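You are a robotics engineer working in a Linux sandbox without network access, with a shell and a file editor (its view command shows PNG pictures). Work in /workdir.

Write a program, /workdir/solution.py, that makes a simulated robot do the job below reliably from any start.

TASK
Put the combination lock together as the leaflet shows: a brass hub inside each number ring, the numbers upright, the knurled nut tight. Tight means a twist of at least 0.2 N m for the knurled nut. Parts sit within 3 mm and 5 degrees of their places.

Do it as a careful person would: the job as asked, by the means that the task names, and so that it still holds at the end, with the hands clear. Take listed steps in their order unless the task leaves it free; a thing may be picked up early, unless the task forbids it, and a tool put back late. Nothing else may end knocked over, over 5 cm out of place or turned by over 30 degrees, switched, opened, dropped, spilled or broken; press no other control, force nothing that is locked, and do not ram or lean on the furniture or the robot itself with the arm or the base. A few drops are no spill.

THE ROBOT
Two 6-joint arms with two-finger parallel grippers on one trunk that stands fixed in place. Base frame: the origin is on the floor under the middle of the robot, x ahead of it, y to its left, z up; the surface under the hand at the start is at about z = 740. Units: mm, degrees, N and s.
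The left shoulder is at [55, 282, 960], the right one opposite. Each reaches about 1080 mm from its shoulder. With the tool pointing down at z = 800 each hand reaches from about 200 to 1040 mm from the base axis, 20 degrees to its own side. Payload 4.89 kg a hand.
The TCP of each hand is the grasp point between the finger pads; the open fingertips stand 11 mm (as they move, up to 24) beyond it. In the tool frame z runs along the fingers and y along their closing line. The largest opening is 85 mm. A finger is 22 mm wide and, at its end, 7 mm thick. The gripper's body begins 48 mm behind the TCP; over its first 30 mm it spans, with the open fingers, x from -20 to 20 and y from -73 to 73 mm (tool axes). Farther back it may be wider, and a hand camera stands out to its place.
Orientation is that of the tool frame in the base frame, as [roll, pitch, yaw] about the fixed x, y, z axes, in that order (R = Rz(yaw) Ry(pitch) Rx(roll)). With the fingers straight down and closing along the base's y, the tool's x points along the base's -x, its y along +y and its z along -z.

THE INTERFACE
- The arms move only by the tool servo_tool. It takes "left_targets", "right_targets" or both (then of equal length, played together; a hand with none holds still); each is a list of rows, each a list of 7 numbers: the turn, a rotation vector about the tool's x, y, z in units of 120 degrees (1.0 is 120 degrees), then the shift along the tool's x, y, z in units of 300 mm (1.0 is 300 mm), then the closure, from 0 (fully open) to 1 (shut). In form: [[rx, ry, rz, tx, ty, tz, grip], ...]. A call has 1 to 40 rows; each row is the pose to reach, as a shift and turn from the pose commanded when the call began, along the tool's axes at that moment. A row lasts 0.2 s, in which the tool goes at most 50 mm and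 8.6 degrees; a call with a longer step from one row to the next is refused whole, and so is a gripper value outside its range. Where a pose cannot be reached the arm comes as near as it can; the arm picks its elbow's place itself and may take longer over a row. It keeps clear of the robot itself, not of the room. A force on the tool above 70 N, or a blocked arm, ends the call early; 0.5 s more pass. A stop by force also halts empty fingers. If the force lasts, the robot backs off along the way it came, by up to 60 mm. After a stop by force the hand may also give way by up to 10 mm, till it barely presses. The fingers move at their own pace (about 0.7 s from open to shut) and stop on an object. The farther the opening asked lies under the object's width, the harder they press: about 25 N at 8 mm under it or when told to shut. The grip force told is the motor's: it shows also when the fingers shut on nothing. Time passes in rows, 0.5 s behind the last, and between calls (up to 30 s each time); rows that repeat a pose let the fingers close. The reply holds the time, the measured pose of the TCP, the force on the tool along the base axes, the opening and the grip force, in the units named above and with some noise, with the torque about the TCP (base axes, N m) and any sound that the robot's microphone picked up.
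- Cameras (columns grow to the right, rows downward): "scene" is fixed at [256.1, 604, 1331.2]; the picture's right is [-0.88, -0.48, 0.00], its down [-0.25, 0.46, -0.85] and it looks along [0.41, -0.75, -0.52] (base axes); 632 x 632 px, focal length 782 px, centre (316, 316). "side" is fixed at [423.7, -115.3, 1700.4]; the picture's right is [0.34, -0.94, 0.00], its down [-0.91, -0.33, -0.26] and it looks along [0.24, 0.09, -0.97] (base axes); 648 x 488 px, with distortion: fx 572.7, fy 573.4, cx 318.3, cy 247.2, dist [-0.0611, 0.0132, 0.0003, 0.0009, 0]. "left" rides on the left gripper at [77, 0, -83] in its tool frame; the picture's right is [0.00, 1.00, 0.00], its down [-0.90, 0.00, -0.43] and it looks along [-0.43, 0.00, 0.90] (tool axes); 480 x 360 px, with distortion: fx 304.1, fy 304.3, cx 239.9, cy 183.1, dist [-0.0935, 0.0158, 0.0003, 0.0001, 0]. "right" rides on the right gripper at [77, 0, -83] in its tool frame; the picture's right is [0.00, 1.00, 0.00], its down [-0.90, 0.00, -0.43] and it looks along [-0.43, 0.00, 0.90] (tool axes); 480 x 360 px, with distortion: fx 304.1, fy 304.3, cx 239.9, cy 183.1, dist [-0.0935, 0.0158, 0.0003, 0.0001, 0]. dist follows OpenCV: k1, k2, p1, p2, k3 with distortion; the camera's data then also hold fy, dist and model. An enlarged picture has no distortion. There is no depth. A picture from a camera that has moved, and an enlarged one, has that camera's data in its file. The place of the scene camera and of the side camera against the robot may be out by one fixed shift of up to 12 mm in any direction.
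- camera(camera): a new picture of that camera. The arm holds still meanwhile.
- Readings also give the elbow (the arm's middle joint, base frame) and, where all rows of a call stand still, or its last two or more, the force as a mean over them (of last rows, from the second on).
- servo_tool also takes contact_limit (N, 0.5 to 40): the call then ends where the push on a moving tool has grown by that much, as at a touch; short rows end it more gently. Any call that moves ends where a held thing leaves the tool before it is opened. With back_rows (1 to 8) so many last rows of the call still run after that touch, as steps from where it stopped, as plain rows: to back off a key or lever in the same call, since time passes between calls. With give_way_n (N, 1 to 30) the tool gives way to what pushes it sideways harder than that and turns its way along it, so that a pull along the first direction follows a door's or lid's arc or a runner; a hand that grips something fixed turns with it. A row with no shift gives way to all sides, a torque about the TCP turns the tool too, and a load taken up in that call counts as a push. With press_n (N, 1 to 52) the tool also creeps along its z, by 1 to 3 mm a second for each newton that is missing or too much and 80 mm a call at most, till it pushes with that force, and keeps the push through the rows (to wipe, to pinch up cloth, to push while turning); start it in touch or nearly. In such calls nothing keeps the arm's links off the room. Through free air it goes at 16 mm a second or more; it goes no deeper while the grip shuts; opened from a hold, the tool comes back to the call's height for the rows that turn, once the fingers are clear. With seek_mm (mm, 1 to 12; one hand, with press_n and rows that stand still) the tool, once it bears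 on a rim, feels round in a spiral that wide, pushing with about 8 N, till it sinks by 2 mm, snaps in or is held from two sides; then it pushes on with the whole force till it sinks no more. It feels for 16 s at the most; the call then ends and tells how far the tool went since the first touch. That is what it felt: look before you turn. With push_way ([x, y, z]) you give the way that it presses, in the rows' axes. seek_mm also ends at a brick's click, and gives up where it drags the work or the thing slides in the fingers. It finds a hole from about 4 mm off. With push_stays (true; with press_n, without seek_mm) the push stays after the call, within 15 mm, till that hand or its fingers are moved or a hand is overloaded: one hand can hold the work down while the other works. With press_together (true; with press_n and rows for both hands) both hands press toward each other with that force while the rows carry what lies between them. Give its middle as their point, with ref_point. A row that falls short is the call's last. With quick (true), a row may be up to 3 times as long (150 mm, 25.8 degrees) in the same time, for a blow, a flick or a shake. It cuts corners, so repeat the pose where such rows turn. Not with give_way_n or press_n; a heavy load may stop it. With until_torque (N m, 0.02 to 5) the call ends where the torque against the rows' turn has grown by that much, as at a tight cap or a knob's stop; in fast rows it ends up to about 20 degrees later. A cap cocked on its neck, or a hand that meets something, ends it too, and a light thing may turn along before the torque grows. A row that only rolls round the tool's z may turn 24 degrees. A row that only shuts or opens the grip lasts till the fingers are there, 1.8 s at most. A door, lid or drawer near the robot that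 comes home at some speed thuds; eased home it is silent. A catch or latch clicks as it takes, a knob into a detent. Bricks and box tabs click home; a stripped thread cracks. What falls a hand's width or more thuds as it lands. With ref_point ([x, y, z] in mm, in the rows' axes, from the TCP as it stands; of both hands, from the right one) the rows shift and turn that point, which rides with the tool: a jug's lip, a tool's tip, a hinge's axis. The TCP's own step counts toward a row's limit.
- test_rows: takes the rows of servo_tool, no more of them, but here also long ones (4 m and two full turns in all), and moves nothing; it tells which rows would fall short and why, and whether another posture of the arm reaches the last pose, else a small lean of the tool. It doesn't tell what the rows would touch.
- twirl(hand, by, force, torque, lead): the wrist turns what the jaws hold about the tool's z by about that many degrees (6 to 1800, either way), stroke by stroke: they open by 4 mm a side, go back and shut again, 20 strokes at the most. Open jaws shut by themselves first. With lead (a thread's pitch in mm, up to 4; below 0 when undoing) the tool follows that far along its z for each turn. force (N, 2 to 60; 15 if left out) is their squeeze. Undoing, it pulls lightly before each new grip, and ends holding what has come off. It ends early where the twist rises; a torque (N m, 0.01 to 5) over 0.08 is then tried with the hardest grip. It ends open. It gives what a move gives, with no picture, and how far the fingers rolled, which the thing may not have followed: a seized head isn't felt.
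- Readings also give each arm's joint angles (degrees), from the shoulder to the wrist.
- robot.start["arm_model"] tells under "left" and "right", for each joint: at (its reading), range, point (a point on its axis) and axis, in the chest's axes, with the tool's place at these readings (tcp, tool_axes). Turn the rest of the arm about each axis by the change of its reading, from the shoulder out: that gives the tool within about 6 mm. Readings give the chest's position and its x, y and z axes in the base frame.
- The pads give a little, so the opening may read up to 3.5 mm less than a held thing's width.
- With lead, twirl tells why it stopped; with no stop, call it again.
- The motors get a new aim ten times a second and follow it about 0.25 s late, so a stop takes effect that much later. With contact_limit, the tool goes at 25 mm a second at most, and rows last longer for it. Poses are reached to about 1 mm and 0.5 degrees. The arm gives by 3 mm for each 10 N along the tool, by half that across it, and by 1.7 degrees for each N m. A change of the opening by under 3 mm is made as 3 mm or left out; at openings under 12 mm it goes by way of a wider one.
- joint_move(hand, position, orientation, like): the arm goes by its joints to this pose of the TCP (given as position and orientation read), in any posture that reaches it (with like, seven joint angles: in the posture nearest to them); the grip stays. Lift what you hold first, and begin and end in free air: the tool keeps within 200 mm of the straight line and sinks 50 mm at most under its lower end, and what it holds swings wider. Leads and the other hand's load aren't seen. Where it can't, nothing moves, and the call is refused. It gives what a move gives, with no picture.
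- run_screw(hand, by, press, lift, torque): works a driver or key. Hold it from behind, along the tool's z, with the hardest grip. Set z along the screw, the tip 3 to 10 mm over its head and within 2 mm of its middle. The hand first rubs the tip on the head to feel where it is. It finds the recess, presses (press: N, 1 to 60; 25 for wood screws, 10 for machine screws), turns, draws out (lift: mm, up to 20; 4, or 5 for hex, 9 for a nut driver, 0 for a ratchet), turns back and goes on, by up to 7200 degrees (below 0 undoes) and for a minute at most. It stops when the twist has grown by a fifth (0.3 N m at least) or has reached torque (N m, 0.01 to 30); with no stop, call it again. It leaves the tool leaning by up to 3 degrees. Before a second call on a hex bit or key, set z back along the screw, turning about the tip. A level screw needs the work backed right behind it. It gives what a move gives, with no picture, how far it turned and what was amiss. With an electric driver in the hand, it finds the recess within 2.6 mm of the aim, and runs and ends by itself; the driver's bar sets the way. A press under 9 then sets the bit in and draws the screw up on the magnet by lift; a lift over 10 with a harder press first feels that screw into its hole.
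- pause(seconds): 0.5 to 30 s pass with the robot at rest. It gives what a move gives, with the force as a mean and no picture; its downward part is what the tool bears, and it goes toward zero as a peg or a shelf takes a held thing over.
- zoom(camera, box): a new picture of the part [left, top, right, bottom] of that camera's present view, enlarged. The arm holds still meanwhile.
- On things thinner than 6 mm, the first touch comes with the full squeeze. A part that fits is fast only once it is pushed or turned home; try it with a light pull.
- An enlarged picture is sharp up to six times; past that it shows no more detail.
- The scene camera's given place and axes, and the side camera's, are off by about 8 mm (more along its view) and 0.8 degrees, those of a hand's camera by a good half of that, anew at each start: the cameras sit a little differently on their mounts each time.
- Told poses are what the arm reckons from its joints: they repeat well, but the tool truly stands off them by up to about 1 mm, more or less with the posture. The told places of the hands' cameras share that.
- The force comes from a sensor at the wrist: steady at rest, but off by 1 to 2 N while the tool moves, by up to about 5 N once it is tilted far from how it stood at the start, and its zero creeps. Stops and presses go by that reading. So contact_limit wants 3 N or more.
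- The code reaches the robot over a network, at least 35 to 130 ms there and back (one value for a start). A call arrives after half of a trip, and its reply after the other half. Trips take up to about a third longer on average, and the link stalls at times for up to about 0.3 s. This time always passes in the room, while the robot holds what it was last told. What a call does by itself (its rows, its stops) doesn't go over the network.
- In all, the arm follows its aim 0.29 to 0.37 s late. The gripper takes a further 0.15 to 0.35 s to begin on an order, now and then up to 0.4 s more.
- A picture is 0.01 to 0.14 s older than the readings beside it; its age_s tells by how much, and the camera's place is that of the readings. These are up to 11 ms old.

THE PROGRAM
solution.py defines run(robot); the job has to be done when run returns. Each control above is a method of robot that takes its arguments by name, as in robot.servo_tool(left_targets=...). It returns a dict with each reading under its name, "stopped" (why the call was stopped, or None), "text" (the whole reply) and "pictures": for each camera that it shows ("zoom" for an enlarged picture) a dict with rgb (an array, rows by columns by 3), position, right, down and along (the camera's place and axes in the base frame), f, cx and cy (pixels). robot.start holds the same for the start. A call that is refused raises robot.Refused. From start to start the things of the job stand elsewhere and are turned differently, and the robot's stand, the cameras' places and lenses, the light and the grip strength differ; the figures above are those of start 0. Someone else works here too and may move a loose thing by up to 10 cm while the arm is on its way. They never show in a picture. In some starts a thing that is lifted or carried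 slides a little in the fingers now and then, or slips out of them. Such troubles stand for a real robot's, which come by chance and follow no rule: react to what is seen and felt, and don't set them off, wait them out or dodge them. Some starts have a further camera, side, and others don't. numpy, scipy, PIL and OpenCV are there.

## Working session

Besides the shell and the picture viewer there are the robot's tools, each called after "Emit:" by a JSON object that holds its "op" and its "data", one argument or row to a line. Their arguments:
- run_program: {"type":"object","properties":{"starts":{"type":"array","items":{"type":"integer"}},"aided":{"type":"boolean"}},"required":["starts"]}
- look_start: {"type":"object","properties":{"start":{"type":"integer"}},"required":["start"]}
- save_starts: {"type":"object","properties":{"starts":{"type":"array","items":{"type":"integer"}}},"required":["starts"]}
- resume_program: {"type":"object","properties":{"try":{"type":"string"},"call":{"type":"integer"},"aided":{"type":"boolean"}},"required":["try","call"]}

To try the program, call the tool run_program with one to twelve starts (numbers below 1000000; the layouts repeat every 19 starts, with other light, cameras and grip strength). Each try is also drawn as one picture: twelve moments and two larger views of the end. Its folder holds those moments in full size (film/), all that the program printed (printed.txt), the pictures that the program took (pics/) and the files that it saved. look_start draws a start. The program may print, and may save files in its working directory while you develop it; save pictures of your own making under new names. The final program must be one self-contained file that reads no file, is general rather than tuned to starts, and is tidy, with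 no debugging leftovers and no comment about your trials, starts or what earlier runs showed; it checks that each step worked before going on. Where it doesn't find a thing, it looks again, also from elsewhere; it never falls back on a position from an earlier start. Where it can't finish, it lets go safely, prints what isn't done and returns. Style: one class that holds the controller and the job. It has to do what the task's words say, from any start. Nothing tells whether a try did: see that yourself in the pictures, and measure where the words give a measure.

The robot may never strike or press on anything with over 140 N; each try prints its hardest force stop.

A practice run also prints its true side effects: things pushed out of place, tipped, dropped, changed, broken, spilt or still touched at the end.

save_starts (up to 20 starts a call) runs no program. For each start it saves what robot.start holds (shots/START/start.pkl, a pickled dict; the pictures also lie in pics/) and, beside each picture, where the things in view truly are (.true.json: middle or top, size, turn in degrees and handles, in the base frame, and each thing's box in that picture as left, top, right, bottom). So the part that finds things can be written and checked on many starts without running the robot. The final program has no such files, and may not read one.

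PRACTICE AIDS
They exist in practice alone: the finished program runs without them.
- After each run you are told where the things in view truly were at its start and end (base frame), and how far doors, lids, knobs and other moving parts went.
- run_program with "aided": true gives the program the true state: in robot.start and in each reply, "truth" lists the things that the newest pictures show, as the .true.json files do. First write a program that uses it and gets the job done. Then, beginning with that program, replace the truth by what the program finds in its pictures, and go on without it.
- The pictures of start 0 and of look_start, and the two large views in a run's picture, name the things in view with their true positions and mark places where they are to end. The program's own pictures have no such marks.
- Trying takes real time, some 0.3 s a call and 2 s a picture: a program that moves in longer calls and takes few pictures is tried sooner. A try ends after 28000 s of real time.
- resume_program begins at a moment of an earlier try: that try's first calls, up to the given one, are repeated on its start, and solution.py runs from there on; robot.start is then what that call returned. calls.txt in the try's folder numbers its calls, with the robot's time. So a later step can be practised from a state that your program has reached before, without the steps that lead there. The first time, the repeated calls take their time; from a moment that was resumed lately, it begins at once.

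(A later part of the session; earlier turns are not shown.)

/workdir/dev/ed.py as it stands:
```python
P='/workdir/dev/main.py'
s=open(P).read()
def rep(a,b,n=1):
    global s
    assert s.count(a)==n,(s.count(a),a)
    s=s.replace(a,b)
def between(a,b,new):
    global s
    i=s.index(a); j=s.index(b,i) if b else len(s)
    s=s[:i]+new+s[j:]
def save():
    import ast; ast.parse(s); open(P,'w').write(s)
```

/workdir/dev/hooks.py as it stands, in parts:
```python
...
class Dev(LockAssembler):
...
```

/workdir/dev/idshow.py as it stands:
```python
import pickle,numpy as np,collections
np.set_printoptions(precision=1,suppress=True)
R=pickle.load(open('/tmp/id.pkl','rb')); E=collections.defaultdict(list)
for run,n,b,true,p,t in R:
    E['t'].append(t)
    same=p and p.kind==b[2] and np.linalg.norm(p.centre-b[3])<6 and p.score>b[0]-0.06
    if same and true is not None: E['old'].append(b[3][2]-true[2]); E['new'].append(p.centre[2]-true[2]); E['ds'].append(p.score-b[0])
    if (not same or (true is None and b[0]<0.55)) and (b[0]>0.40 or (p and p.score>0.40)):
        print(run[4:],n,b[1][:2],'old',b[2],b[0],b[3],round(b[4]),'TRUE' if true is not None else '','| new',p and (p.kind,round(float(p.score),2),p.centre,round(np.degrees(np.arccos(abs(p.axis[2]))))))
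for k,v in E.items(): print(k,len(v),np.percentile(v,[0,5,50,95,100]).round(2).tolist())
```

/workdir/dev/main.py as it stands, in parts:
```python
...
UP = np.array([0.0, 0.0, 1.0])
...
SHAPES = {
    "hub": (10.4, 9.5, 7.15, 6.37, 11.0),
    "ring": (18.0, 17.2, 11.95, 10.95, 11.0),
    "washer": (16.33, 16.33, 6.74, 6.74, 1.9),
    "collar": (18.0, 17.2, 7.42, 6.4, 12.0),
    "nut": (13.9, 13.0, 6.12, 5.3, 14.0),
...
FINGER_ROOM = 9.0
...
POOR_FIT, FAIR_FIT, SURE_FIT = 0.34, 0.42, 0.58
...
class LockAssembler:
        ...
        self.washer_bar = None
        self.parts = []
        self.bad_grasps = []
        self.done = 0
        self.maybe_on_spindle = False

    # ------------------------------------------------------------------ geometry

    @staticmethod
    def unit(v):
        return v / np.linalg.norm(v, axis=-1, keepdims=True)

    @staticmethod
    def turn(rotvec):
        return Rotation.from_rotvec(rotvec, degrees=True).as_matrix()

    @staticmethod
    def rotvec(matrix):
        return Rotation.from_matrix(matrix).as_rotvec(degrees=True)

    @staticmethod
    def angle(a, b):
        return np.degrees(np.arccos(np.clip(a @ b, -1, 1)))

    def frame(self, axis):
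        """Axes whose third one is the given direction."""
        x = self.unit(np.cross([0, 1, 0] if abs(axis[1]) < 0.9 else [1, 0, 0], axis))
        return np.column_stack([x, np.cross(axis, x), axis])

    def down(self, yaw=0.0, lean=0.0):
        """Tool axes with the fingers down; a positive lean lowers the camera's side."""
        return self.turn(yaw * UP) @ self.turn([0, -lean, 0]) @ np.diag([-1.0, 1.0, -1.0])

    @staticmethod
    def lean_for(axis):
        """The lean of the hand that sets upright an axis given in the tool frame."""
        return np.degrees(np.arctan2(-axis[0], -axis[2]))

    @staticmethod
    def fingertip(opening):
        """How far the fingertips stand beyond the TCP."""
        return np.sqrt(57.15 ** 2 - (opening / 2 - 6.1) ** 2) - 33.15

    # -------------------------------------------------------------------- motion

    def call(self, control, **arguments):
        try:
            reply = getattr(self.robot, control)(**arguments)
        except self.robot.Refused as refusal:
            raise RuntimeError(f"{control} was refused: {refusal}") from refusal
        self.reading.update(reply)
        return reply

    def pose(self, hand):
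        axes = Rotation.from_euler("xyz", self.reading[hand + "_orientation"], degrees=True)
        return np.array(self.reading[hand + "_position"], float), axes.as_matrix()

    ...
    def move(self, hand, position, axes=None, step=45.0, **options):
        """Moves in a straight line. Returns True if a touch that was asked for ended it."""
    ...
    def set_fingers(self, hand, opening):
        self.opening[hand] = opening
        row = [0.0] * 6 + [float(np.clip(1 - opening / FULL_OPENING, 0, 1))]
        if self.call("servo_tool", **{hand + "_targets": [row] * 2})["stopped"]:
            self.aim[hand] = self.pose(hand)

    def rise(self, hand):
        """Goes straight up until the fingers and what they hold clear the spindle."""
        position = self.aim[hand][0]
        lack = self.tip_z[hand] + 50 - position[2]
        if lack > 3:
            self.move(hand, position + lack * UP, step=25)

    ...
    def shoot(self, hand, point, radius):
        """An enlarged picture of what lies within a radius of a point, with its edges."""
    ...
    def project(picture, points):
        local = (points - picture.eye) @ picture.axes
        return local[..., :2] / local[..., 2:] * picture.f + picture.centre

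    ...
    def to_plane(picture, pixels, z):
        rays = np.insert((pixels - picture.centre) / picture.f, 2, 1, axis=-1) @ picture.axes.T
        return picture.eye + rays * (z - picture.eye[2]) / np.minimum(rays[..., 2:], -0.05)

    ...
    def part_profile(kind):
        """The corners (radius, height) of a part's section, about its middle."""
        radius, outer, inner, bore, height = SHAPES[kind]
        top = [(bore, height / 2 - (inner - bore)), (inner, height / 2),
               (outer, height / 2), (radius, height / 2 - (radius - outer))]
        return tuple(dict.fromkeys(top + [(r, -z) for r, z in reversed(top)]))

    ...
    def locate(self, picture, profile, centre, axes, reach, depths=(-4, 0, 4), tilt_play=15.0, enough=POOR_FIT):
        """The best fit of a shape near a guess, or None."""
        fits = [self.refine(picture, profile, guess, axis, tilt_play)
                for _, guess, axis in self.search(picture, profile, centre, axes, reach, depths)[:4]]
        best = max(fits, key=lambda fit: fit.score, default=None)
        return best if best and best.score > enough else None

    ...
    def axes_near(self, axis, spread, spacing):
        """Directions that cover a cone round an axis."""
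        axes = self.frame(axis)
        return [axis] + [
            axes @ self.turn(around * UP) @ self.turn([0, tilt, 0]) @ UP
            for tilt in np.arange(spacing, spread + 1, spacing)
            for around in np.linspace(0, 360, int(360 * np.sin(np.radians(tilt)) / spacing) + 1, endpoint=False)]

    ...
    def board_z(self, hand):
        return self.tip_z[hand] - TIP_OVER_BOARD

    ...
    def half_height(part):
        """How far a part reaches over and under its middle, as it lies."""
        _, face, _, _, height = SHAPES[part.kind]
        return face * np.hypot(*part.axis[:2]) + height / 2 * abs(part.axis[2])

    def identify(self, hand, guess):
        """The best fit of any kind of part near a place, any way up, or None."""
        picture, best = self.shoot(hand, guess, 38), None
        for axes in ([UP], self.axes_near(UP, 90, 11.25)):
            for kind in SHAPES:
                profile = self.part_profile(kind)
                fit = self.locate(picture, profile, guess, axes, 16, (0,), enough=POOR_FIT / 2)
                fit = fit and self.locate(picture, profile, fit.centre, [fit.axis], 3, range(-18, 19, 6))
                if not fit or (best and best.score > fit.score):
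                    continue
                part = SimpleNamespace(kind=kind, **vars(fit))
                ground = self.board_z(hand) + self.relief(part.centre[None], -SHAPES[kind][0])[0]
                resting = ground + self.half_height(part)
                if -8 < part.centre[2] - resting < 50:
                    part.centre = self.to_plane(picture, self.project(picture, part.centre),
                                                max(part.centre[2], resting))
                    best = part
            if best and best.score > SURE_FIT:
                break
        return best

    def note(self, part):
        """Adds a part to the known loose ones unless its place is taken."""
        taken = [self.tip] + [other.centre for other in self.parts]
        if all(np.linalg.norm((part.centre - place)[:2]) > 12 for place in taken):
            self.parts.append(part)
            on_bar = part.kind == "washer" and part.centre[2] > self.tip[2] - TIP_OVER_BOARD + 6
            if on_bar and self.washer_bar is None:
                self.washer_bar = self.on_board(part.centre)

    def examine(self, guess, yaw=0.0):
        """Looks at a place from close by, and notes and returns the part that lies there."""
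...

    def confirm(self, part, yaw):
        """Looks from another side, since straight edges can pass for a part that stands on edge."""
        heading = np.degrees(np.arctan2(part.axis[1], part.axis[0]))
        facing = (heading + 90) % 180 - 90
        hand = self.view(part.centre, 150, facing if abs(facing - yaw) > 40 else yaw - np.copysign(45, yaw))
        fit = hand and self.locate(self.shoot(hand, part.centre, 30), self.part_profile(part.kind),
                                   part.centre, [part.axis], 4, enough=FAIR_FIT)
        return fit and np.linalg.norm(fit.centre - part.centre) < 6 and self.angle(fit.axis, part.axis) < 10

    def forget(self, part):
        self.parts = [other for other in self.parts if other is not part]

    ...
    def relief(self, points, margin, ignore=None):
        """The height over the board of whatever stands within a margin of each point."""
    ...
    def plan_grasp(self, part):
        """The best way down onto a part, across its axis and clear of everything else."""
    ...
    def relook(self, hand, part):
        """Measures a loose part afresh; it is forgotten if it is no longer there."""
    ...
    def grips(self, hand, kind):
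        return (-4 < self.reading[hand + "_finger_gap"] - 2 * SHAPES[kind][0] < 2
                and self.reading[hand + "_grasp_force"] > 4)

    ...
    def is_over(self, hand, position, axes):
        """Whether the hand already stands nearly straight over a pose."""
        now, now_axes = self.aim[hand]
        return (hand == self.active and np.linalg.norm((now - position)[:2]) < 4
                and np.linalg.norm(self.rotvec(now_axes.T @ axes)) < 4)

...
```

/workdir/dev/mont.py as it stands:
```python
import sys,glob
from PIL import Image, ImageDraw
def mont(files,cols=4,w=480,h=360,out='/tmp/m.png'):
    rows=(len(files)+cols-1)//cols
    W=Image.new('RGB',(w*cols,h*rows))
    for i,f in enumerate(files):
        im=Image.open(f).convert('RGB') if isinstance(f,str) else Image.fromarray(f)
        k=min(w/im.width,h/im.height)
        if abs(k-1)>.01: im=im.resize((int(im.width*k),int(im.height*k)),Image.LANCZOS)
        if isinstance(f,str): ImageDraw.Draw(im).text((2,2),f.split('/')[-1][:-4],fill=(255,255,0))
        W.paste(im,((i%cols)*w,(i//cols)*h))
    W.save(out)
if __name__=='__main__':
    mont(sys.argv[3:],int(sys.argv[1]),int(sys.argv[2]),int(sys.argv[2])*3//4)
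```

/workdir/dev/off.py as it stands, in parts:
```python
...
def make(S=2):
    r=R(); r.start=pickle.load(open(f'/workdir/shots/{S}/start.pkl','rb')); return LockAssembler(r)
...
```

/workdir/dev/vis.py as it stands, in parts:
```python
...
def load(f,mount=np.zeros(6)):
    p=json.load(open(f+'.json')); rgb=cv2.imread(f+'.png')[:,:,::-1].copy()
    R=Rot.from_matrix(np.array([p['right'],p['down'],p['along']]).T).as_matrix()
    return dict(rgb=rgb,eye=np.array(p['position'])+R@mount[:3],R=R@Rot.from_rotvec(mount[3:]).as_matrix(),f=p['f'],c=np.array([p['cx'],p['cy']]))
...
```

```bash
cd /workdir/dev && python3 - <<'E'
from ed import *
between('''    def identify(self, hand, guess):''','''    def note(self, part):''','''    @staticmethod
    def on_edge(part):
        return abs(part.axis[2]) < 0.55

    def fit_loose(self, hand, picture, kind, guess, axes):
        """The fit of a part that rests on something near a place of unsure height, or None."""
        profile = self.part_profile(kind)
        rough = self.locate(picture, profile, guess, axes, 16, (0,), enough=POOR_FIT / 2)
        if not rough:
            return None
        fit = self.locate(picture, profile, rough.centre, [rough.axis], 3, range(-18, 19, 6), enough=rough.score)
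        part = SimpleNamespace(kind=kind, **vars(fit or rough))
        ground = self.board_z(hand) + self.relief(part.centre[None], -SHAPES[kind][0])[0]
        resting = ground + self.half_height(part)
        mere_line = kind == "washer" and abs(part.axis @ self.unit(picture.eye - part.centre)) < 0.4
        if part.score < POOR_FIT or mere_line or not -8 < part.centre[2] - resting < 50:
            return None
        part.centre = self.to_plane(picture, self.project(picture, part.centre), max(part.centre[2], resting))
        return part

    def identify(self, hand, guess):
        """The best fit of any kind of part near a place, any way up, or None."""
        picture, parts = self.shoot(hand, guess, 38), []
        for axes in ([UP], self.axes_near(UP, 90, 11.25)):
            if not any(part.score > SURE_FIT for part in parts):
                parts += filter(None, (self.fit_loose(hand, picture, kind, guess, axes) for kind in SHAPES))
        return max(parts, key=lambda part: part.score - 0.1 * self.on_edge(part), default=None)

''')
rep('''    @staticmethod
    def on_edge(part):
        return abs(part.axis[2]) < 0.55

    def confirm(''','''    def confirm(''')
save()
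E
cd .. && timeout 570 python3 dev/idtest.py 34 010_start1 010_start12 010_start13 010_start11 010_start5 010_start3 010_start9 010_start4 && python3 dev/idshow.py
```

```text
start1 32 id old collar 0.19 [484.4  69.  747.1] 79  | new ('washer', 0.73, array([511.4,  54. , 749.9]), 0)
start1 34 id old nut 0.49 [ 542.8 -163.5  758.5] 0  | new ('nut', 0.49, array([ 542.8, -163.5,  758.5]), 0)
start1 36 ex old nut 0.52 [ 543.9 -163.5  757.7] 0  | new ('nut', 0.52, array([ 543.9, -163.5,  757.7]), 0)
start1 52 id old nut 0.19 [482.9  57.4 756.8] 80  | new ('washer', 0.74, array([510.9,  54.4, 749.9]), 1)
start1 61 ex old hub 0.36 [631.3 -13.  771.4] 0  | new ('hub', 0.62, array([631.8, -19.8, 789.4]), 0)
start1 62 ex old washer 0.28 [643.5 -44.5 770.9] 88  | new ('nut', 0.46, array([628.7, -54.1, 796. ]), 90)
start1 64 ex old nut 0.29 [596.3 -49.3 783. ] 68  | new ('nut', 0.49, array([603.6, -54.7, 797.7]), 72)
start1 67 ex old washer 0.38 [580.  -58.4 771.5] 78  | new ('nut', 0.46, array([569.2, -43.9, 790.1]), 77)
start12 56 ex old hub 0.38 [681.2 -12.9 777.8] 18  | new ('hub', 0.76, array([681.4, -18. , 789. ]), 1)
start12 57 ex old hub 0.32 [674.1 -44.4 778.3] 89  | new ('nut', 0.44, array([677.4, -51.4, 792.8]), 89)
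start12 60 ex old washer 0.47 [614.7  -4.3 773. ] 79  | new None
start12 65 id old washer 0.44 [ 637.4 -437.1  746.7] 78  | new None
start13 61 id old nut 0.46 [534.8 -38.7 758.5] 3 TRUE | new ('nut', 0.34, array([536.3, -38.8, 758.8]), 9)
start11 82 ex old collar 0.7 [577.2 -19.3 755.2] 0  | new ('ring', 1.01, array([577.2, -18.5, 755.8]), 0)
start11 100 ex old nut 0.27 [604.1  50.2 786.3] 76  | new ('nut', 0.41, array([602.4,  46.1, 799.3]), 73)
start11 101 ex old washer 0.45 [584.3 118.4 770.9] 79  | new ('hub', 0.45, array([556.2, 108.6, 790.1]), 78)
start5 26 id old collar 0.34 [706.9 -78.  746.7] 6  | new ('collar', 0.41, array([707.6, -76.3, 755.5]), 2)
start5 74 ex old collar 0.68 [705.9 -77.3 754.3] 0  | new ('ring', 1.0, array([705.8, -77.9, 754.9]), 0)
start5 91 ex old collar 0.52 [611.2   0.6 770.8] 80  | new ('ring', 0.5, array([608.6,   5.2, 803.2]), 77)
start5 93 ex old washer 0.65 [606.  -42.6 772.9] 81  | new ('ring', 0.48, array([611.8, -36.2, 766.9]), 79)
start3 97 ex old nut 0.53 [641.2 229.8 757.9] 0 TRUE | new ('nut', 0.53, array([651.4, 226.9, 757.4]), 0)
start3 142 id old collar 0.54 [517.6 201.  749.7] 81  | new None
start3 143 id old collar 0.46 [531.7 200.6 746.6] 81  | new None
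start3 144 ex old washer 0.68 [527.6 207.8 744.3] 89  | new ('hub', 0.5, array([517. , 199.1, 758.3]), 90)
start3 145 ex old ring 0.43 [518.7 201.8 735.5] 90  | new ('hub', 0.5, array([517. , 199.1, 758.3]), 90)
start3 151 id old ring 0.55 [511.  200.5 763. ] 81  | new ('hub', 0.41, array([514.5, 197.1, 760. ]), 86)
start3 152 ex old hub 0.53 [507.1 201.8 758.1] 90  | new ('hub', 0.53, array([517.1, 198.9, 758.3]), 90)
start3 158 ex old collar 0.43 [562.8 145.5 757. ] 79  | new ('nut', 0.45, array([569.7, 152.5, 791.5]), 78)
t 246 [0.38, 0.53, 3.8, 4.88, 6.05]
old 111 [-11.12, -1.04, 0.28, 2.71, 4.79]
new 111 [-11.12, -0.12, 0.48, 2.88, 4.51]
ds 111 [-0.0, -0.0, 0.0, 0.13, 0.56]
```

```bash
cd /workdir && python3 - <<'E'
import sys; sys.path.insert(0,'dev')
from off import *
import time
for run,kind,c,ax,done in (('010_start1','hub',[631.8,-19.8,789.4],UP,2),('010_start1','hub',[631.8,-19.8,789.4],UP,6),('010_start12','hub',[681.4,-18,789],UP,6),('010_start12','ring',[688.4,-18,789],UP,7),('010_start12','nut',[684.4,-18,791],UP,10)):
    st=pickle.load(open(sorted(glob.glob(f'runs/{run}/state*.pkl'))[0],'rb')); A=make()
    for k in('mount','tip','tip_z','board_axes','leaflet'): setattr(A,k,st[k])
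    A.done=done; p=SimpleNamespace(kind=kind,centre=np.array(c,float),axis=ax); A.parts=[p]
    t=time.time(); g=A.plan_grasp(p); print(run,kind,done,g and (round(g.cost,1),g.yaw,g.lean,(p.centre-g.position)@g.axes),round(time.time()-t,1))
E
cat > solution.py <<'E'
import numpy as np
def run(robot):
    def show(r,tag):
        t=[(x['centre'],x['yaw']) for x in robot.camera(camera='left').get('truth',[]) if 'nut' in str(x.get('name','')) or 'barrel' in x['name']]
        print(tag,r.get('left_orientation'),r.get('left_moment'),r.get('left_finger_gap'),r.get('left_grasp_force'),r.get('stopped'),t)
    show(robot.start,'start')
    for k in range(3):
        show(robot.servo_tool(left_targets=[[0,0,i*1.0/120,0,0,0,1.0] for i in range(1,21)],until_torque=0.22),'on')
        show(robot.pause(seconds=3),'pause')
    for k in range(3):
        show(robot.servo_tool(left_targets=[[0,0,-i*1.0/120,0,0,0,1.0] for i in range(1,21)],until_torque=0.22),'off')
E
```

```text
010_start1 hub 2 (np.float64(1.1), 0, np.float64(0.0), array([ 0.  ,  0.  , 20.34])) 0.2
010_start1 hub 6 (np.float64(5.1), 0, np.float64(-7.5), array([ 5.75,  0.  , 22.24])) 2.1
010_start12 hub 6 (np.float64(5.4), 0, np.float64(-15.0), array([ 1.24,  0.  , 23.16])) 2.3
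010_start12 ring 7 (np.float64(1.5), 0, np.float64(-15.0), array([-0.  ,  0.  , 19.25])) 0.2
010_start12 nut 10 (np.float64(4.9), 0, np.float64(-7.5), array([ 3.86,  0.  , 19.55])) 0.7
```

Emit:
{"op": "resume_program", "data": {
  "try": "010_start5",
  "call": 494,
  "aided": true
}}

```text
start 5: the program ran to its end; ended at 1177 s after 19 calls; force stops 0; side effects: lk nut is still touched; picture: runs/013_start5/film.png
truly, at the start (base frame, mm): brass hub middle [647.0, 37.0, 754.0], turned 29.0 degrees; number ring middle [705.0, -77.0, 754.0], turned -177.0 degrees; brass hub middle [782.0, -145.0, 745.0], turned -97.0 degrees; number ring middle [746.0, 38.0, 754.0], turned 171.0 degrees; brass hub middle [695.0, 85.0, 754.0], turned 106.0 degrees; number ring middle [625.0, -123.0, 754.0], turned -161.0 degrees; brass hub middle [714.0, -148.0, 754.0], turned -80.0 degrees; number ring middle [695.0, 174.0, 754.0], turned 83.0 degrees; thrust washer middle [570.0, 55.0, 759.0], turned -90.0 degrees; end collar middle [487.0, -84.0, 746.0], turned 103.0 degrees; knurled nut middle [490.0, 135.0, 747.0], turned -101.0 degrees; lock barrel middle [665.0, -20.0, 808.0], turned -90.0 degrees; yellow t-shirt middle [723.0, -471.0, 772.0], its own corners (two of the hem, then the upper outer ends) [[644.0, -475.0, 741.0], [716.0, -467.0, 741.0], [772.0, -569.0, 741.0], [668.0, -394.0, 741.0]], the middle of its top edge [807.0, -493.0, 745.0], 20% lying open; lock board middle [650.0, -20.0, 757.0], turned -90.0 degrees
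truly, at the end (base frame, mm): brass hub middle [650.0, -20.0, 837.0], turned -52.0 degrees; number ring middle [650.0, -19.0, 837.0], turned -177.0 degrees; brass hub middle [650.0, -20.0, 826.0], turned -97.0 degrees; number ring middle [650.0, -19.0, 815.0], turned 157.0 degrees; brass hub middle [650.0, -20.0, 804.0], turned 115.0 degrees; number ring middle [650.0, -19.0, 826.0], turned -158.0 degrees; brass hub middle [650.0, -20.0, 815.0], turned -78.0 degrees; number ring middle [650.0, -19.0, 804.0], turned 84.0 degrees; thrust washer middle [650.0, -19.0, 844.0], turned -23.0 degrees; end collar middle [650.0, -20.0, 851.0], turned 103.0 degrees; knurled nut middle [650.0, -20.0, 864.0], turned -125.0 degrees; lock barrel middle [665.0, -20.0, 808.0], turned -89.0 degrees; lock board middle [650.0, -20.0, 757.0], turned -90.0 degrees; lock leaflet middle [921.0, -48.0, 873.0], turned -89.0 degrees; yellow t-shirt middle [723.0, -471.0, 772.0], its own corners (two of the hem, then the upper outer ends) [[644.0, -475.0, 741.0], [716.0, -467.0, 741.0], [772.0, -569.0, 741.0], [668.0, -394.0, 741.0]], the middle of its top edge [807.0, -493.0, 745.0], 20% lying open; new gear middle [590.0, -750.0, 767.0], turned -90.0 degrees
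start [179.9, -0.1, 173.1] [-0.06, -0.12, 0.01] 27.3 25.0 None [([650.0, -20.0, 864.0], -128.0), ([665.0, -20.0, 808.0], -92.0)]
on [180.0, -0.1, 164.2] [0.0, -0.01, -0.05] 26.1 27.0 stopped in row 11 (left hand): the torque grew by the amount asked; the commanded pose is now the measured one [([650.0, -20.0, 864.0], -128.0), ([665.0, -20.0, 808.0], -91.0)]
pause [-180.0, -0.1, 164.3] [-0.02, 0.02, 0.01] 26.1 27.3 None [([650.0, -20.0, 864.0], -128.0), ([665.0, -20.0, 808.0], -91.0)]
on [-180.0, -0.1, 163.3] [-0.04, -0.07, -0.07] 26.1 27.7 stopped in row 4 (left hand): the torque grew by the amount asked; the commanded pose is now the measured one [([650.0, -20.0, 864.0], -128.0), ([665.0, -20.0, 808.0], -91.0)]
pause [-180.0, -0.1, 163.4] [-0.05, -0.02, -0.03] 26.1 27.5 None [([650.0, -20.0, 864.0], -128.0), ([665.0, -20.0, 808.0], -91.0)]
on [-180.0, -0.1, 162.3] [-0.1, -0.04, -0.05] 26.1 27.2 stopped in row 4 (left hand): the torque grew by the amount asked; the commanded pose is now the measured one [([650.0, -20.0, 864.0], -129.0), ([665.0, -20.0, 808.0], -91.0)]
pause [-179.9, -0.1, 162.6] [-0.16, 0.01, 0.02] 26.1 27.4 None [([650.0, -20.0, 864.0], -129.0), ([665.0, -20.0, 808.0], -91.0)]
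off [180.0, -0.1, 167.2] [-0.06, -0.11, 0.05] 26.1 28.1 stopped in row 7 (left hand): the torque grew by the amount asked; the commanded pose is now the measured one [([650.0, -20.0, 864.0], -126.0), ([665.0, -20.0, 808.0], -89.0)]
off [180.0, -0.1, 168.2] [-0.1, 0.04, 0.06] 26.1 27.3 stopped in row 3 (left hand): the torque grew by the amount asked; the commanded pose is now the measured one [([650.0, -20.0, 864.0], -125.0), ([665.0, -20.0, 808.0], -89.0)]
off [180.0, -0.1, 169.1] [-0.08, 0.1, 0.05] 26.1 27.3 stopped in row 4 (left hand): the torque grew by the amount asked; the commanded pose is now the measured one [([650.0, -20.0, 864.0], -125.0), ([665.0, -20.0, 808.0], -89.0)]
```

```bash
cd /workdir && ls runs/010_start5/state36*.pkl && cat > /tmp/exp.py <<'E'
STATE=__STATE__
def run(robot):
    global LOG
    import base64
    LOG=open('log.txt','w')
    s=Dev(robot); st=pickle.loads(base64.b64decode(STATE))
    for k in('mount','tip','tip_z','board_axes','leaflet','washer_bar','done','active'): setattr(s,k,st[k])
    h='left'; s.opening[h]=10
    part=s.examine(np.array([569.8,28.9,750.]))
    def rows(n,op): return {h+'_targets':[[0.]*6+[1-op/85]]*n}
    recipes=[(9,0,10,0,0),(4.5,3,10,0,0),(4.5,3,3,0,0),(4.5,10,10,0,0),(4.5,10,3,0,0),(4.5,0,3,0.5,0),(4.5,0,10,0.5,0),(4.5,3,3,0,10),(4.5,20,3,0,0)]
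    res={r:[] for r in recipes}; yaw=-90
    for rep in range(4):
        for r in recipes:
            room,press,sq,back,lean=r
            try:
                axes=s.down(yaw,lean); W=32.66
                def where(): 
                    p=part.centre+axes@[(-8 if lean else 0),0,-s.fingertip(W)]; p[2]=s.board_z(h)+s.fingertip(W)+(0 if not lean else 1.6); return p
                s.opening[h]=W+room
                s.move(h,np.append(s.aim[h][0][:2],max(s.aim[h][0][2],803)))
                s.move(h,where()+32*UP,axes); s.relook(h,part)
                s.move(h,where()+8*UP,axes,step=10)
                s.move(h,where()-4*UP,step=1.5,contact_limit=5 if not r[1] and not back else 3)
                z0=s.pose(h)[0][2]; f0=s.reading[h+'_contact_force'][2]
                if back: s.move(h,s.pose(h)[0]+back*UP)
                if press:
                    s.call('servo_tool',**rows(4,W+room),press_n=press)
                    s.opening[h]=W-sq
                    s.call('servo_tool',**rows(5,W-sq),press_n=press); s.aim[h]=s.pose(h)
                else: s.set_fingers(h,W-sq)
                z1=s.pose(h)[0][2]; f1=s.reading[h+'_contact_force'][2]; g1=s.reading[h+'_finger_gap']; gf=s.reading[h+'_grasp_force']
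                base=s.pose(h)[0]; ok=False
                try:
                    s.move(h,base+30*UP,step=15); s.call('pause',seconds=2); ok=s.grips(h,'washer') and s.reading[h+'_finger_gap']>W-sq+0.4
                except RuntimeError: pass
                g2=s.reading[h+'_finger_gap']
                pic=s.shoot(h,s.pose(h)[0]+axes@[0,0,21],24); fit=s.locate(pic,s.part_profile('washer'),part.centre+30*UP,[UP],4)
                ok=bool(fit) and fit.centre[2]>770
                print(r,'z',z0,f0,z1,f1,'gap',g1,gf,g2,ok); res[r].append(ok)
                if ok:
                    s.move(h,np.array([570,-110,810]),s.down(0,lean)); yaw=0
                    s.move(h,np.array([570,-110,772.5]),step=8,contact_limit=4); part.centre=np.array([570,-110,750.])
                s.set_fingers(h,W+9)
            except RuntimeError as e:
                print(r,'EXC',e); s.set_fingers(h,45); s.parts=[]; p=s.examine(part.centre); part=p or part
    print({k:sum(v) for k,v in res.items()})
E
python3 - <<'E'
import base64
st=base64.b64encode(open('/workdir/runs/010_start5/state362.pkl','rb').read()).decode()
open('/workdir/solution.py','w').write(open('/workdir/dev/main.py').read()+open('/workdir/dev/hooks.py').read()+open('/tmp/exp.py').read().replace('__STATE__',repr(st)))
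E
python3 -c "import ast;ast.parse(open('solution.py').read())"
```

```text
runs/010_start5/state362.pkl
```

Emit:
{"op": "resume_program", "data": {
  "try": "010_start5",
  "call": 362
}}

```text
start 5: the program ran to its end; ended at 1416 s after 425 calls; force stops 0; side effects: none; picture: runs/014_start5/film.png
truly, at the start (base frame, mm): brass hub middle [647.0, 37.0, 754.0], turned 29.0 degrees; number ring middle [705.0, -77.0, 754.0], turned -177.0 degrees; brass hub middle [782.0, -145.0, 745.0], turned -97.0 degrees; number ring middle [746.0, 38.0, 754.0], turned 171.0 degrees; brass hub middle [695.0, 85.0, 754.0], turned 106.0 degrees; number ring middle [625.0, -123.0, 754.0], turned -161.0 degrees; brass hub middle [714.0, -148.0, 754.0], turned -80.0 degrees; number ring middle [695.0, 174.0, 754.0], turned 83.0 degrees; thrust washer middle [570.0, 55.0, 759.0], turned -90.0 degrees; end collar middle [487.0, -84.0, 746.0], turned 103.0 degrees; knurled nut middle [490.0, 135.0, 747.0], turned -101.0 degrees; lock barrel middle [665.0, -20.0, 808.0], turned -90.0 degrees; yellow t-shirt middle [723.0, -471.0, 772.0], its own corners (two of the hem, then the upper outer ends) [[644.0, -475.0, 741.0], [716.0, -467.0, 741.0], [772.0, -569.0, 741.0], [668.0, -394.0, 741.0]], the middle of its top edge [807.0, -493.0, 745.0], 20% lying open; lock board middle [650.0, -20.0, 757.0], turned -90.0 degrees
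truly, at the end (base frame, mm): brass hub middle [650.0, -20.0, 837.0], turned -52.0 degrees; number ring middle [650.0, -20.0, 837.0], turned -177.0 degrees; brass hub middle [650.0, -20.0, 826.0], turned -98.0 degrees; number ring middle [650.0, -19.0, 815.0], turned 156.0 degrees; brass hub middle [650.0, -20.0, 804.0], turned 114.0 degrees; number ring middle [651.0, -20.0, 826.0], turned -158.0 degrees; brass hub middle [650.0, -20.0, 815.0], turned -78.0 degrees; number ring middle [650.0, -19.0, 804.0], turned 83.0 degrees; thrust washer middle [570.0, -110.0, 750.0], turned -157.0 degrees; end collar middle [487.0, -84.0, 746.0], turned 103.0 degrees; knurled nut middle [490.0, 135.0, 747.0], turned -101.0 degrees; lock barrel middle [665.0, -20.0, 808.0], turned -90.0 degrees; lock board middle [650.0, -20.0, 757.0], turned -90.0 degrees; lock leaflet middle [921.0, -48.0, 873.0], turned -89.0 degrees; yellow t-shirt middle [723.0, -471.0, 772.0], its own corners (two of the hem, then the upper outer ends) [[644.0, -475.0, 741.0], [716.0, -467.0, 741.0], [772.0, -569.0, 741.0], [668.0, -394.0, 741.0]], the middle of its top edge [807.0, -493.0, 745.0], 20% lying open; new gear middle [590.0, -750.0, 767.0], turned -90.0 degrees
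1.3 1.8 774.1 1.1 gap 29.6 0.1 29.6 False
(4.5, 10, 10, 0, 0) z 771.4 1.7 771.9 10.8 gap 32.5 23.6 22.9 False
(4.5, 10, 3, 0, 0) z 771.3 2.1 771.8 10.4 gap 32.8 16.9 32.8 True
(4.5, 0, 3, 0.5, 0) z 771.3 2.3 774.0 0.8 gap 30.4 0.0 30.4 False
(4.5, 0, 10, 0.5, 0) z 771.5 1.3 774.5 7.1 gap 23.2 0.2 23.2 False
(4.5, 3, 3, 0, 10) z 772.8 1.6 774.9 3.3 gap 29.6 0.9 29.3 False
(4.5, 20, 3, 0, 0) z 771.5 1.7 771.8 20.5 gap 32.5 16.6 25.5 False
(9, 0, 10, 0, 0) z 770.7 5.3 774.3 13.6 gap 23.2 1.8 22.3 False
(4.5, 3, 10, 0, 0) z 771.3 1.5 774.4 2.9 gap 23.5 0.1 23.5 False
(4.5, 3, 3, 0, 0) z 771.1 1.7 772.5 3.6 gap 30.4 5.6 30.4 True
(4.5, 10, 10, 0, 0) z 771.2 2.1 772.1 9.9 gap 30.4 20.6 30.4 True
(4.5, 10, 3, 0, 0) z 771.2 0.8 772.2 1.8 gap 30.4 14.6 30.4 True
(4.5, 0, 3, 0.5, 0) z 771.4 1.7 772.0 2.0 gap 30.4 1.6 30.4 True
(4.5, 0, 10, 0.5, 0) z 771.2 1.9 772.1 1.2 gap 30.4 20.9 30.4 True
(4.5, 3, 3, 0, 10) z 772.8 2.0 773.6 3.8 gap 30.4 1.9 30.4 True
(4.5, 20, 3, 0, 0) z 771.3 1.1 769.6 17.9 gap 42.9 4.7 29.9 False
(9, 0, 10, 0, 0) z 770.7 4.7 771.9 8.3 gap 30.4 19.6 30.4 True
(4.5, 3, 10, 0, 0) z 771.3 1.5 772.4 3.6 gap 30.4 16.4 22.9 False
(4.5, 3, 3, 0, 0) z 771.2 0.7 772.1 2.8 gap 30.4 5.4 30.4 True
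(4.5, 10, 10, 0, 0) z 771.2 1.0 772.2 9.4 gap 30.4 21.5 30.4 True
(4.5, 10, 3, 0, 0) z 771.3 1.2 772.0 11.4 gap 30.4 25.7 29.3 False
(4.5, 0, 3, 0.5, 0) z 771.4 1.0 772.0 2.9 gap 30.4 2.4 30.4 True
(4.5, 0, 10, 0.5, 0) z 771.3 1.8 772.2 1.5 gap 30.4 19.0 30.4 True
(4.5, 3, 3, 0, 10) z 772.9 1.0 773.6 3.6 gap 30.4 2.3 30.4 True
(4.5, 20, 3, 0, 0) z 771.3 1.2 771.9 22.4 gap 30.4 26.0 29.9 False
(9, 0, 10, 0, 0) z 770.6 5.2 772.0 9.1 gap 30.4 18.8 22.3 False
(4.5, 3, 10, 0, 0) z 771.3 1.1 772.1 3.6 gap 30.4 19.6 30.4 True
(4.5, 3, 3, 0, 0) z 771.5 1.9 772.1 1.8 gap 30.4 2.5 30.4 True
(4.5, 10, 10, 0, 0) z 771.2 1.8 772.0 8.8 gap 30.4 20.5 30.4 True
(4.5, 10, 3, 0, 0) z 771.3 1.9 772.0 11.6 gap 30.4 25.0 29.3 False
(4.5, 0, 3, 0.5, 0) z 771.3 1.4 772.1 3.0 gap 30.4 3.2 30.4 True
(4.5, 0, 10, 0.5, 0) z 771.2 1.3 772.1 0.5 gap 30.4 19.9 30.4 True
(4.5, 3, 3, 0, 10) z 772.9 1.8 773.6 3.7 gap 30.4 13.2 30.4 True
(4.5, 20, 3, 0, 0) z 771.3 1.1 772.1 2.1 gap 30.4 11.2 30.4 True
{(9, 0, 10, 0, 0): np.int64(1), (4.5, 3, 10, 0, 0): np.int64(1), (4.5, 3, 3, 0, 0): np.int64(3), (4.5, 10, 10, 0, 0): np.int64(3), (4.5, 10, 3, 0, 0): np.int64(2), (4.5, 0, 3, 0.5, 0): np.int64(3), (4.5, 0, 10, 0.5, 0): np.int64(3), (4.5, 3, 3, 0, 10): np.int64(3), (4.5, 20, 3, 0, 0): np.int64(1)}
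```

```bash
cd /workdir/dev && python3 - <<'E'
from ed import *
between('''        self.move(hand, plan.position - 3 * plan.touch_down * UP''','''    def is_over(''','''        self.forget(part)
        self.bad_grasps.append(plan)  # Until the part is up.
        if plan.touch_down:
            self.opening[hand] -= FINGER_ROOM / 2
            self.move(hand, plan.position - 4 * UP, step=2, contact_limit=3)
            self.move(hand, self.aim[hand][0] + 0.5 * UP)
        else:
            self.move(hand, plan.position, step=4, contact_limit=5)
        position, axes = self.pose(hand)
        if position[2] - plan.position[2] > 2.5 + plan.touch_down:
            self.parts.clear()
            raise RuntimeError(f"the fingers met something beside the {kind}")
        self.set_fingers(hand, 2 * SHAPES[kind][0] - 10)
        if not self.grips(hand, kind):
            self.set_fingers(hand, 2 * SHAPES[kind][0] + FINGER_ROOM)
            raise RuntimeError(f"the fingers missed the {kind}")
        self.held = SimpleNamespace(kind=kind, hand=hand, axis=part.axis @ axes,
                                    centre=(part.centre - position) @ axes * [1, 0, 1])
        self.rise(hand)
        self.bad_grasps.pop()

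''')
save()
E
cd ..; f(){ grep -vE 'ID (identify|examine)|locate calibrate|REJ' | grep -vE 'NUMBERS|HELD|measure_' | sed -E 's/ M \[[^]]*\]//; s/; the commanded pose is now the measured one//; s/\|[0-9]+\]/]/; s/ [0-9]+ [0-9.]+s $//' | cut -c1-${1:-170}; }; awk '/FAULT offcentre/{p=1} /STEP 4/{p=0} p' runs/010_start5/log.txt | f | head -50; echo; echo "## 11";  grep -E 'EXC|FAULT|STEP|SURVEY' runs/010_start11/log.txt | sed -E 's/SURVEY .* missing/SURVEY missing/' | cut -c1-120 | tr '\n' ';' | sed -E 's/\|[0-9]+\]/]/g; s/RuntimeError//g; s/==== //g'
```

```text
[144|252s] FAULT offcentre ring
[148|260s] EXC RuntimeError('injected') 
[148|260s] ==== STEP 3 ring
[148|260s] RELEASE ring over seat [ 3.53  1.01 11.75] F [0.6, -0.2, 0.6]
[152|264s] locate find_on_spindle ring z58 [650.18 -19.73 815.86] d [-0.55  0.35  0.66] tilt [0.58 0.01] score 0.69
[152|264s] result True

## 11
[46|78s] STEP 0 hub;[69|107s] SURVEY missing [];[87|137s] STEP 1 ring;[94|149s] FAULT travel ring;[96|152s] EXC ('injected') ;[96|152s] STEP 1 ring;[101|157s] SURVEY missing [];[118|184s] STEP 2 hub;[136|213s] STEP 3 ring;[144|229s] FAULT travel ring;[146|233s] EXC ('injected') ;[146|233s] STEP 3 ring;[151|238s] SURVEY missing [];[168|264s] STEP 4 hub;[186|293s] STEP 5 ring;[194|309s] FAULT lift ring;[196|312s] EXC ('injected') ;[196|312s] STEP 5 ring;[200|316s] SURVEY missing [];[217|341s] STEP 6 hub;[234|364s] STEP 7 ring;[245|378s] FAULT beside ring;[247|382s] EXC ('injected') ;[247|382s] STEP 7 ring;[252|387s] SURVEY missing [];[267|416s] STEP 7 ring;[370|748s] EXC ('the left arm fell short of its aim') ;[370|748s] STEP 7 ring;[464|1028s] EXC ('the left arm fell short of its aim') ;[464|1028s] STEP 7 ring;[504|1135s] SURVEY missing [];[504|1135s] EXC ('no ring was found that can be gripped') ;[504|1135s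] STEP 7 ring;[526|1173s] SURVEY missing [];[545|1209s] STEP 7 ring;[560|1240s] STEP 7 ring;[577|1263s] STEP 8 washer;[595|1290s] STEP 9 collar;[612|1314s] STEP 10 nut;
```

```bash
cd /workdir; f(){ grep -vE 'ID (identify|examine)|locate calibrate' | grep -vE 'measure_|ID thorough.*REJ' | sed -E 's/ M \[[^]]*\]//; s/; the commanded pose is now the measured one//; s/\|[0-9]+\]/]/; s/ [0-9]+ [0-9.]+s $//' | cut -c1-${1:-170}; }; awk '/FAULT beside/{p=1} /STEP 8/{p=0} p' runs/010_start11/log.txt | f 200 | head -44; grep -E 'ID (examine|identify) ring' runs/010_start11/log.txt | grep -v REJ | awk -F'|' '{if (substr($1,2)+0>247) print}' | cut -c1-140 | head; echo; grep -E 'EXC|FAULT|STEP' runs/010_start5/log.txt | cut -c1-100 | tr '\n' ';' | sed -E 's/\|[0-9]+\]/]/g; s/RuntimeError//g; s/==== //g' | cut -c1-900
```

```text
[245|378s] FAULT beside ring
[247|382s] EXC RuntimeError('injected') 
[247|382s] ==== STEP 7 ring
[247|382s] RELEASE ring over seat [29.6  -0.46 53.87] F [-0.5, -0.6, -0.2]
[252|387s] SURVEY [('washer', 519, 156, 759, 0), ('collar', 419, 81, 746, 0), ('nut', 517, -155, 757, 0), ('ring', 764, 79, 746, 0)] missing []
[252|387s] plan ring [764.43  79.19 746.34] left cost 1.7 yaw -0 lean 7 in hand [ 0.15  0.   20.35] 0.3s
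[255|392s] locate relook ring z81 [765.07  79.24 746.46] d [0.64 0.05 0.12] tilt [0.21 0.01] score 0.76
[255|392s] NUMBERS FLIPPED [-0. -0. -1.]
[255|392s] plan ring [765.07  79.24 746.46] left cost 17.8 yaw -0 lean 7 in hand [ 0.13  0.   20.23] 2.2s
[257|398s]    servo_tool left [762.7, 79.2, 766.2] [-179.9, 7.4, -179.8] F [-0.7, -0.9, 0.0] gap 45.1 [] None
[262|409s]    servo_tool left [603.3, -19.3, 780.3] [179.9, -44.9, -179.9] F [-0.3, 0.1, 0.5] gap 33.3 ['stopped in row 10 (left hand): the force on the tool changed'] 
[263|410s] RELEASE ring over seat [-10.02 -99.35 -71.4 ] F [-0.4, 0.1, 0.0]
[267|416s] result False
[267|416s] ==== STEP 7 ring
[370|748s] EXC RuntimeError('the left arm fell short of its aim') 
[370|748s] ==== STEP 7 ring
[464|1028s] EXC RuntimeError('the left arm fell short of its aim') 
[464|1028s] ==== STEP 7 ring
[504|1135s] SURVEY [('washer', 519, 156, 759, 0), ('collar', 419, 81, 746, 0), ('nut', 517, -155, 757, 0), ('collar', 577, -19, 755, 179), ('washer', 584, 118, 771, 79), ('washer', 593, -337, 738, 79)
[504|1135s] plan ring [560.36  63.49 772.15] NONE
[504|1135s] EXC RuntimeError('no ring was found that can be gripped') 
[504|1135s] ==== STEP 7 ring
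[506|1142s] locate find_on_spindle ring z230 [598.5   80.04 831.1 ] d [-0.65 -0.02 -6.65] tilt [-0.86 -0.73] score 0.30 1 0.1s REJ
[509|1146s] locate find_on_spindle ring z232 [599.69  80.14 837.69] d [ 0.54  0.08 -0.07] tilt [-0.52 -0.42] score 0.17 1 0.1s REJ
[512|1153s] locate find_on_spindle ring z234 [598.43  80.28 839.18] d [-0.72  0.22  1.43] tilt [1.65 2.  ] score 0.13 1 0.1s REJ
[513|1153s] ID thorough ring z235 [598.75  80.6  827.51] d [ -0.4    0.53 -10.24] tilt [-0.19  0.15] score 0.53
[526|1173s] SURVEY [('washer', 519, 155, 759, 0), ('collar', 419, 80, 746, 0), ('ring', 579, -19, 754, 0), ('nut', 517, -156, 757, 0)] missing []
[526|1173s] plan ring [579.06 -18.74 754.49] right cost 0.2 yaw -10 lean -0 in hand [ 0.    0.   19.25] 0.1s
[529|1178s] locate relook ring z245 [579.71 -19.52 754.29] d [ 0.65 -0.78 -0.2 ] tilt [ 0.35 -0.13] score 0.85
[529|1178s] NUMBERS FLIPPED [-0.01  0.   -1.  ]
[529|1178s] plan ring [579.71 -19.52 754.29] right cost 16.4 yaw -0 lean 45 in hand [ 7.58  0.   20.83] 1.0s
[533|1186s] locate relook ring z246 [580.3  -19.28 754.26] d [ 0.59  0.24 -0.03] tilt [-0.11 -0.02] score 0.71
[533|1186s] NUMBERS kept [-0. -0. -1.]
[533|1186s] plan ring [580.3  -19.28 754.26] right cost 16.4 yaw -0 lean 45 in hand [ 7.61  0.   20.85] 1.0s
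[535|1190s]    servo_tool right [570.7, -19.8, 774.2] [-180.0, 44.8, 180.0] F [-0.1, 0.6, 0.4] gap 44.8 [] None
[540|1203s]    servo_tool right [609.0, -19.6, 774.3] [-179.7, -44.8, 179.5] F [-0.4, 0.6, 3.1] gap 33.3 ['stopped in row 11 (right hand): the force on the tool change'] 
[541|1204s] RELEASE ring over seat [-10.12 -99.6  -72.15] F [-0.5, 0.5, 2.4]
[545|1209s] result False
[545|1209s] ==== STEP 7 ring
[545|1209s] plan ring [590.71 -19.99 764.12] right cost 4.5 yaw 0 lean 45 in hand [ 0.    0.   19.25] 0.0s
[548|1217s] locate relook ring z248 [590.65 -19.84 765.76] d [-0.06  0.14  1.64] tilt [-89.85  -0.14] score 0.76
[548|1217s] NUMBERS kept [-1. -0.  0.]
[548|1217s] plan ring [590.65 -19.84 765.76] right cost 4.5 yaw 0 lean 45 in hand [-0.    0.   19.25] 0.0s
[550|1221s]    servo_tool right [577.0, -20.0, 779.7] [-179.9, 44.9, -179.5] F [-0.5, 0.0, 0.7] gap 45.1 [] None
[252|387s|452] ID identify ring z80 [764.43  79.19 746.34] d [ 5.62 -2.58 -5.41] tilt [0.36 0.05] score 0.89 1 0.1s 
[267|416s|477] ID examine ring z82 [578.75 -19.43 751.11] d [-10.4    0.51  -4.64] tilt [ 1.54 -1.7 ] score 0.47 1 0.1s 
[406|845s|1221] ID examine ring z166 [561.12  95.01 760.77] d [ -4.03 -19.05  -6.99] tilt [78.15 -0.39] score 0.41 184 0.9s 
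[500|1124s|1652] ID examine ring z227 [558.01 102.08 775.73] d [ -7.14 -11.99   7.98] tilt [78.68 -0.28] score 0.46 184 0.8s 
[504|1135s|1668] ID examine ring z229 [560.36  63.49 772.15] d [-4.79 17.43  4.4 ] tilt [78.71  0.01] score 0.44 184 0.7s 
[519|1160s|1698] ID identify ring z239 [419.02  80.1  747.14] d [ 1.61 -2.67 -4.61] tilt [ 0.12 -0.13] score 0.58 1 0.0s 
[525|1173s|1718] ID identify ring z243 [579.06 -18.74 754.49] d [2.41 1.56 2.74] tilt [ 0.18 -0.09] score 0.87 1 0.1s 
[545|1209s|1746] ID examine ring z247 [590.71 -19.99 764.12] d [ 1.56 -0.05  9.4 ] tilt [89.75  0.17] score 0.74 184 0.7s 
[560|1240s|1767] ID examine ring z249 [590.8  -19.88 754.46] d [ 1.65  0.06 -0.26] tilt [0.39 0.  ] score 1.01 1 0.1s 

[45|74s] STEP 0 hub;[97|175s] STEP 1 ring;[114|202s] STEP 2 hub;[132|232s] STEP 3 ring;[144|252s] FAULT offcentre ring;[148|260s] EXC ('injected') ;[148|260s] STEP 3 ring;[152|264s] STEP 4 hub;[170|295s] STEP 5 ring;[187|320s] STEP 6 hub;[205|351s] STEP 7 ring;[209|360s] EXC ('the ring is no longer where it was') ;[209|360s] STEP 7 ring;[308|677s] EXC ('no ring was found that can be gripped') ;[308|677s] STEP 7 ring;[352|760s] STEP 8 washer;[360|776s] FAULT lift washer;[362|779s] EXC ('injected') ;[362|779s] STEP 8 washer;[375|800s] EXC ('the fingers missed the washer') ;[375|800s] STEP 8 washer;[388|822s] EXC ('the fingers missed the washer') ;[388|822s] STEP 8 washer;[389|824s] EXC ('the left arm fell short of its aim') ;[389|824s] STEP 8 washer;[401|848s] EXC ('the fingers missed the washer') ;[401|848s] STEP 8 washer;[435|910s] STEP 9 collar;[453|938s] STEP 10 nut;[475|1131s] FAULT t
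```

```bash
cd /workdir; ls runs/0{09,10}_start*/o*measure_tip* | sed -E 's/(.*_([0-9.]+)\.jpg)/\2 \1/' | sort -n | awk '{print $2}' > /tmp/l.txt; wc -l /tmp/l.txt; head -12 /tmp/l.txt | cut -c6-; ls runs/0{09,10}_start*/o*find_on_spindle_hub* | sed -E 's/(.*_([0-9.]+)\.jpg)/\2 \1/' | sort -n | awk '$1>0.3{print $2}' > /tmp/l2.txt; head -6 /tmp/l2.txt | cut -c6-; python3 dev/mont.py 4 450 $(head -4 /tmp/l.txt) $(head -4 /tmp/l2.txt)
```

```text
175 /tmp/l.txt
010_start4/o062_measure_tip_barrel_1_0.34.jpg
010_start13/o195_measure_tip_barrel_1_0.36.jpg
010_start3/o066_measure_tip_barrel_1_0.40.jpg
010_start4/o085_measure_tip_barrel_1_0.40.jpg
010_start8/o061_measure_tip_barrel_1_0.42.jpg
010_start5/o065_measure_tip_barrel_1_0.43.jpg
010_start0/o061_measure_tip_barrel_1_0.44.jpg
010_start4/o070_measure_tip_barrel_1_0.44.jpg
009_start14/o051_measure_tip_barrel_1_0.45.jpg
010_start0/o041_measure_tip_barrel_1_0.45.jpg
010_start13/o080_measure_tip_barrel_1_0.45.jpg
010_start4/o042_measure_tip_barrel_1_0.45.jpg
010_start12/o2186_find_on_spindle_hub_1_0.31.jpg
010_start3/o077_find_on_spindle_hub_1_0.31.jpg
010_start3/o079_find_on_spindle_hub_1_0.35.jpg
010_start12/o1095_find_on_spindle_hub_1_0.37.jpg
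010_start12/o2479_find_on_spindle_hub_1_0.37.jpg
010_start12/o2001_find_on_spindle_hub_1_0.38.jpg
```

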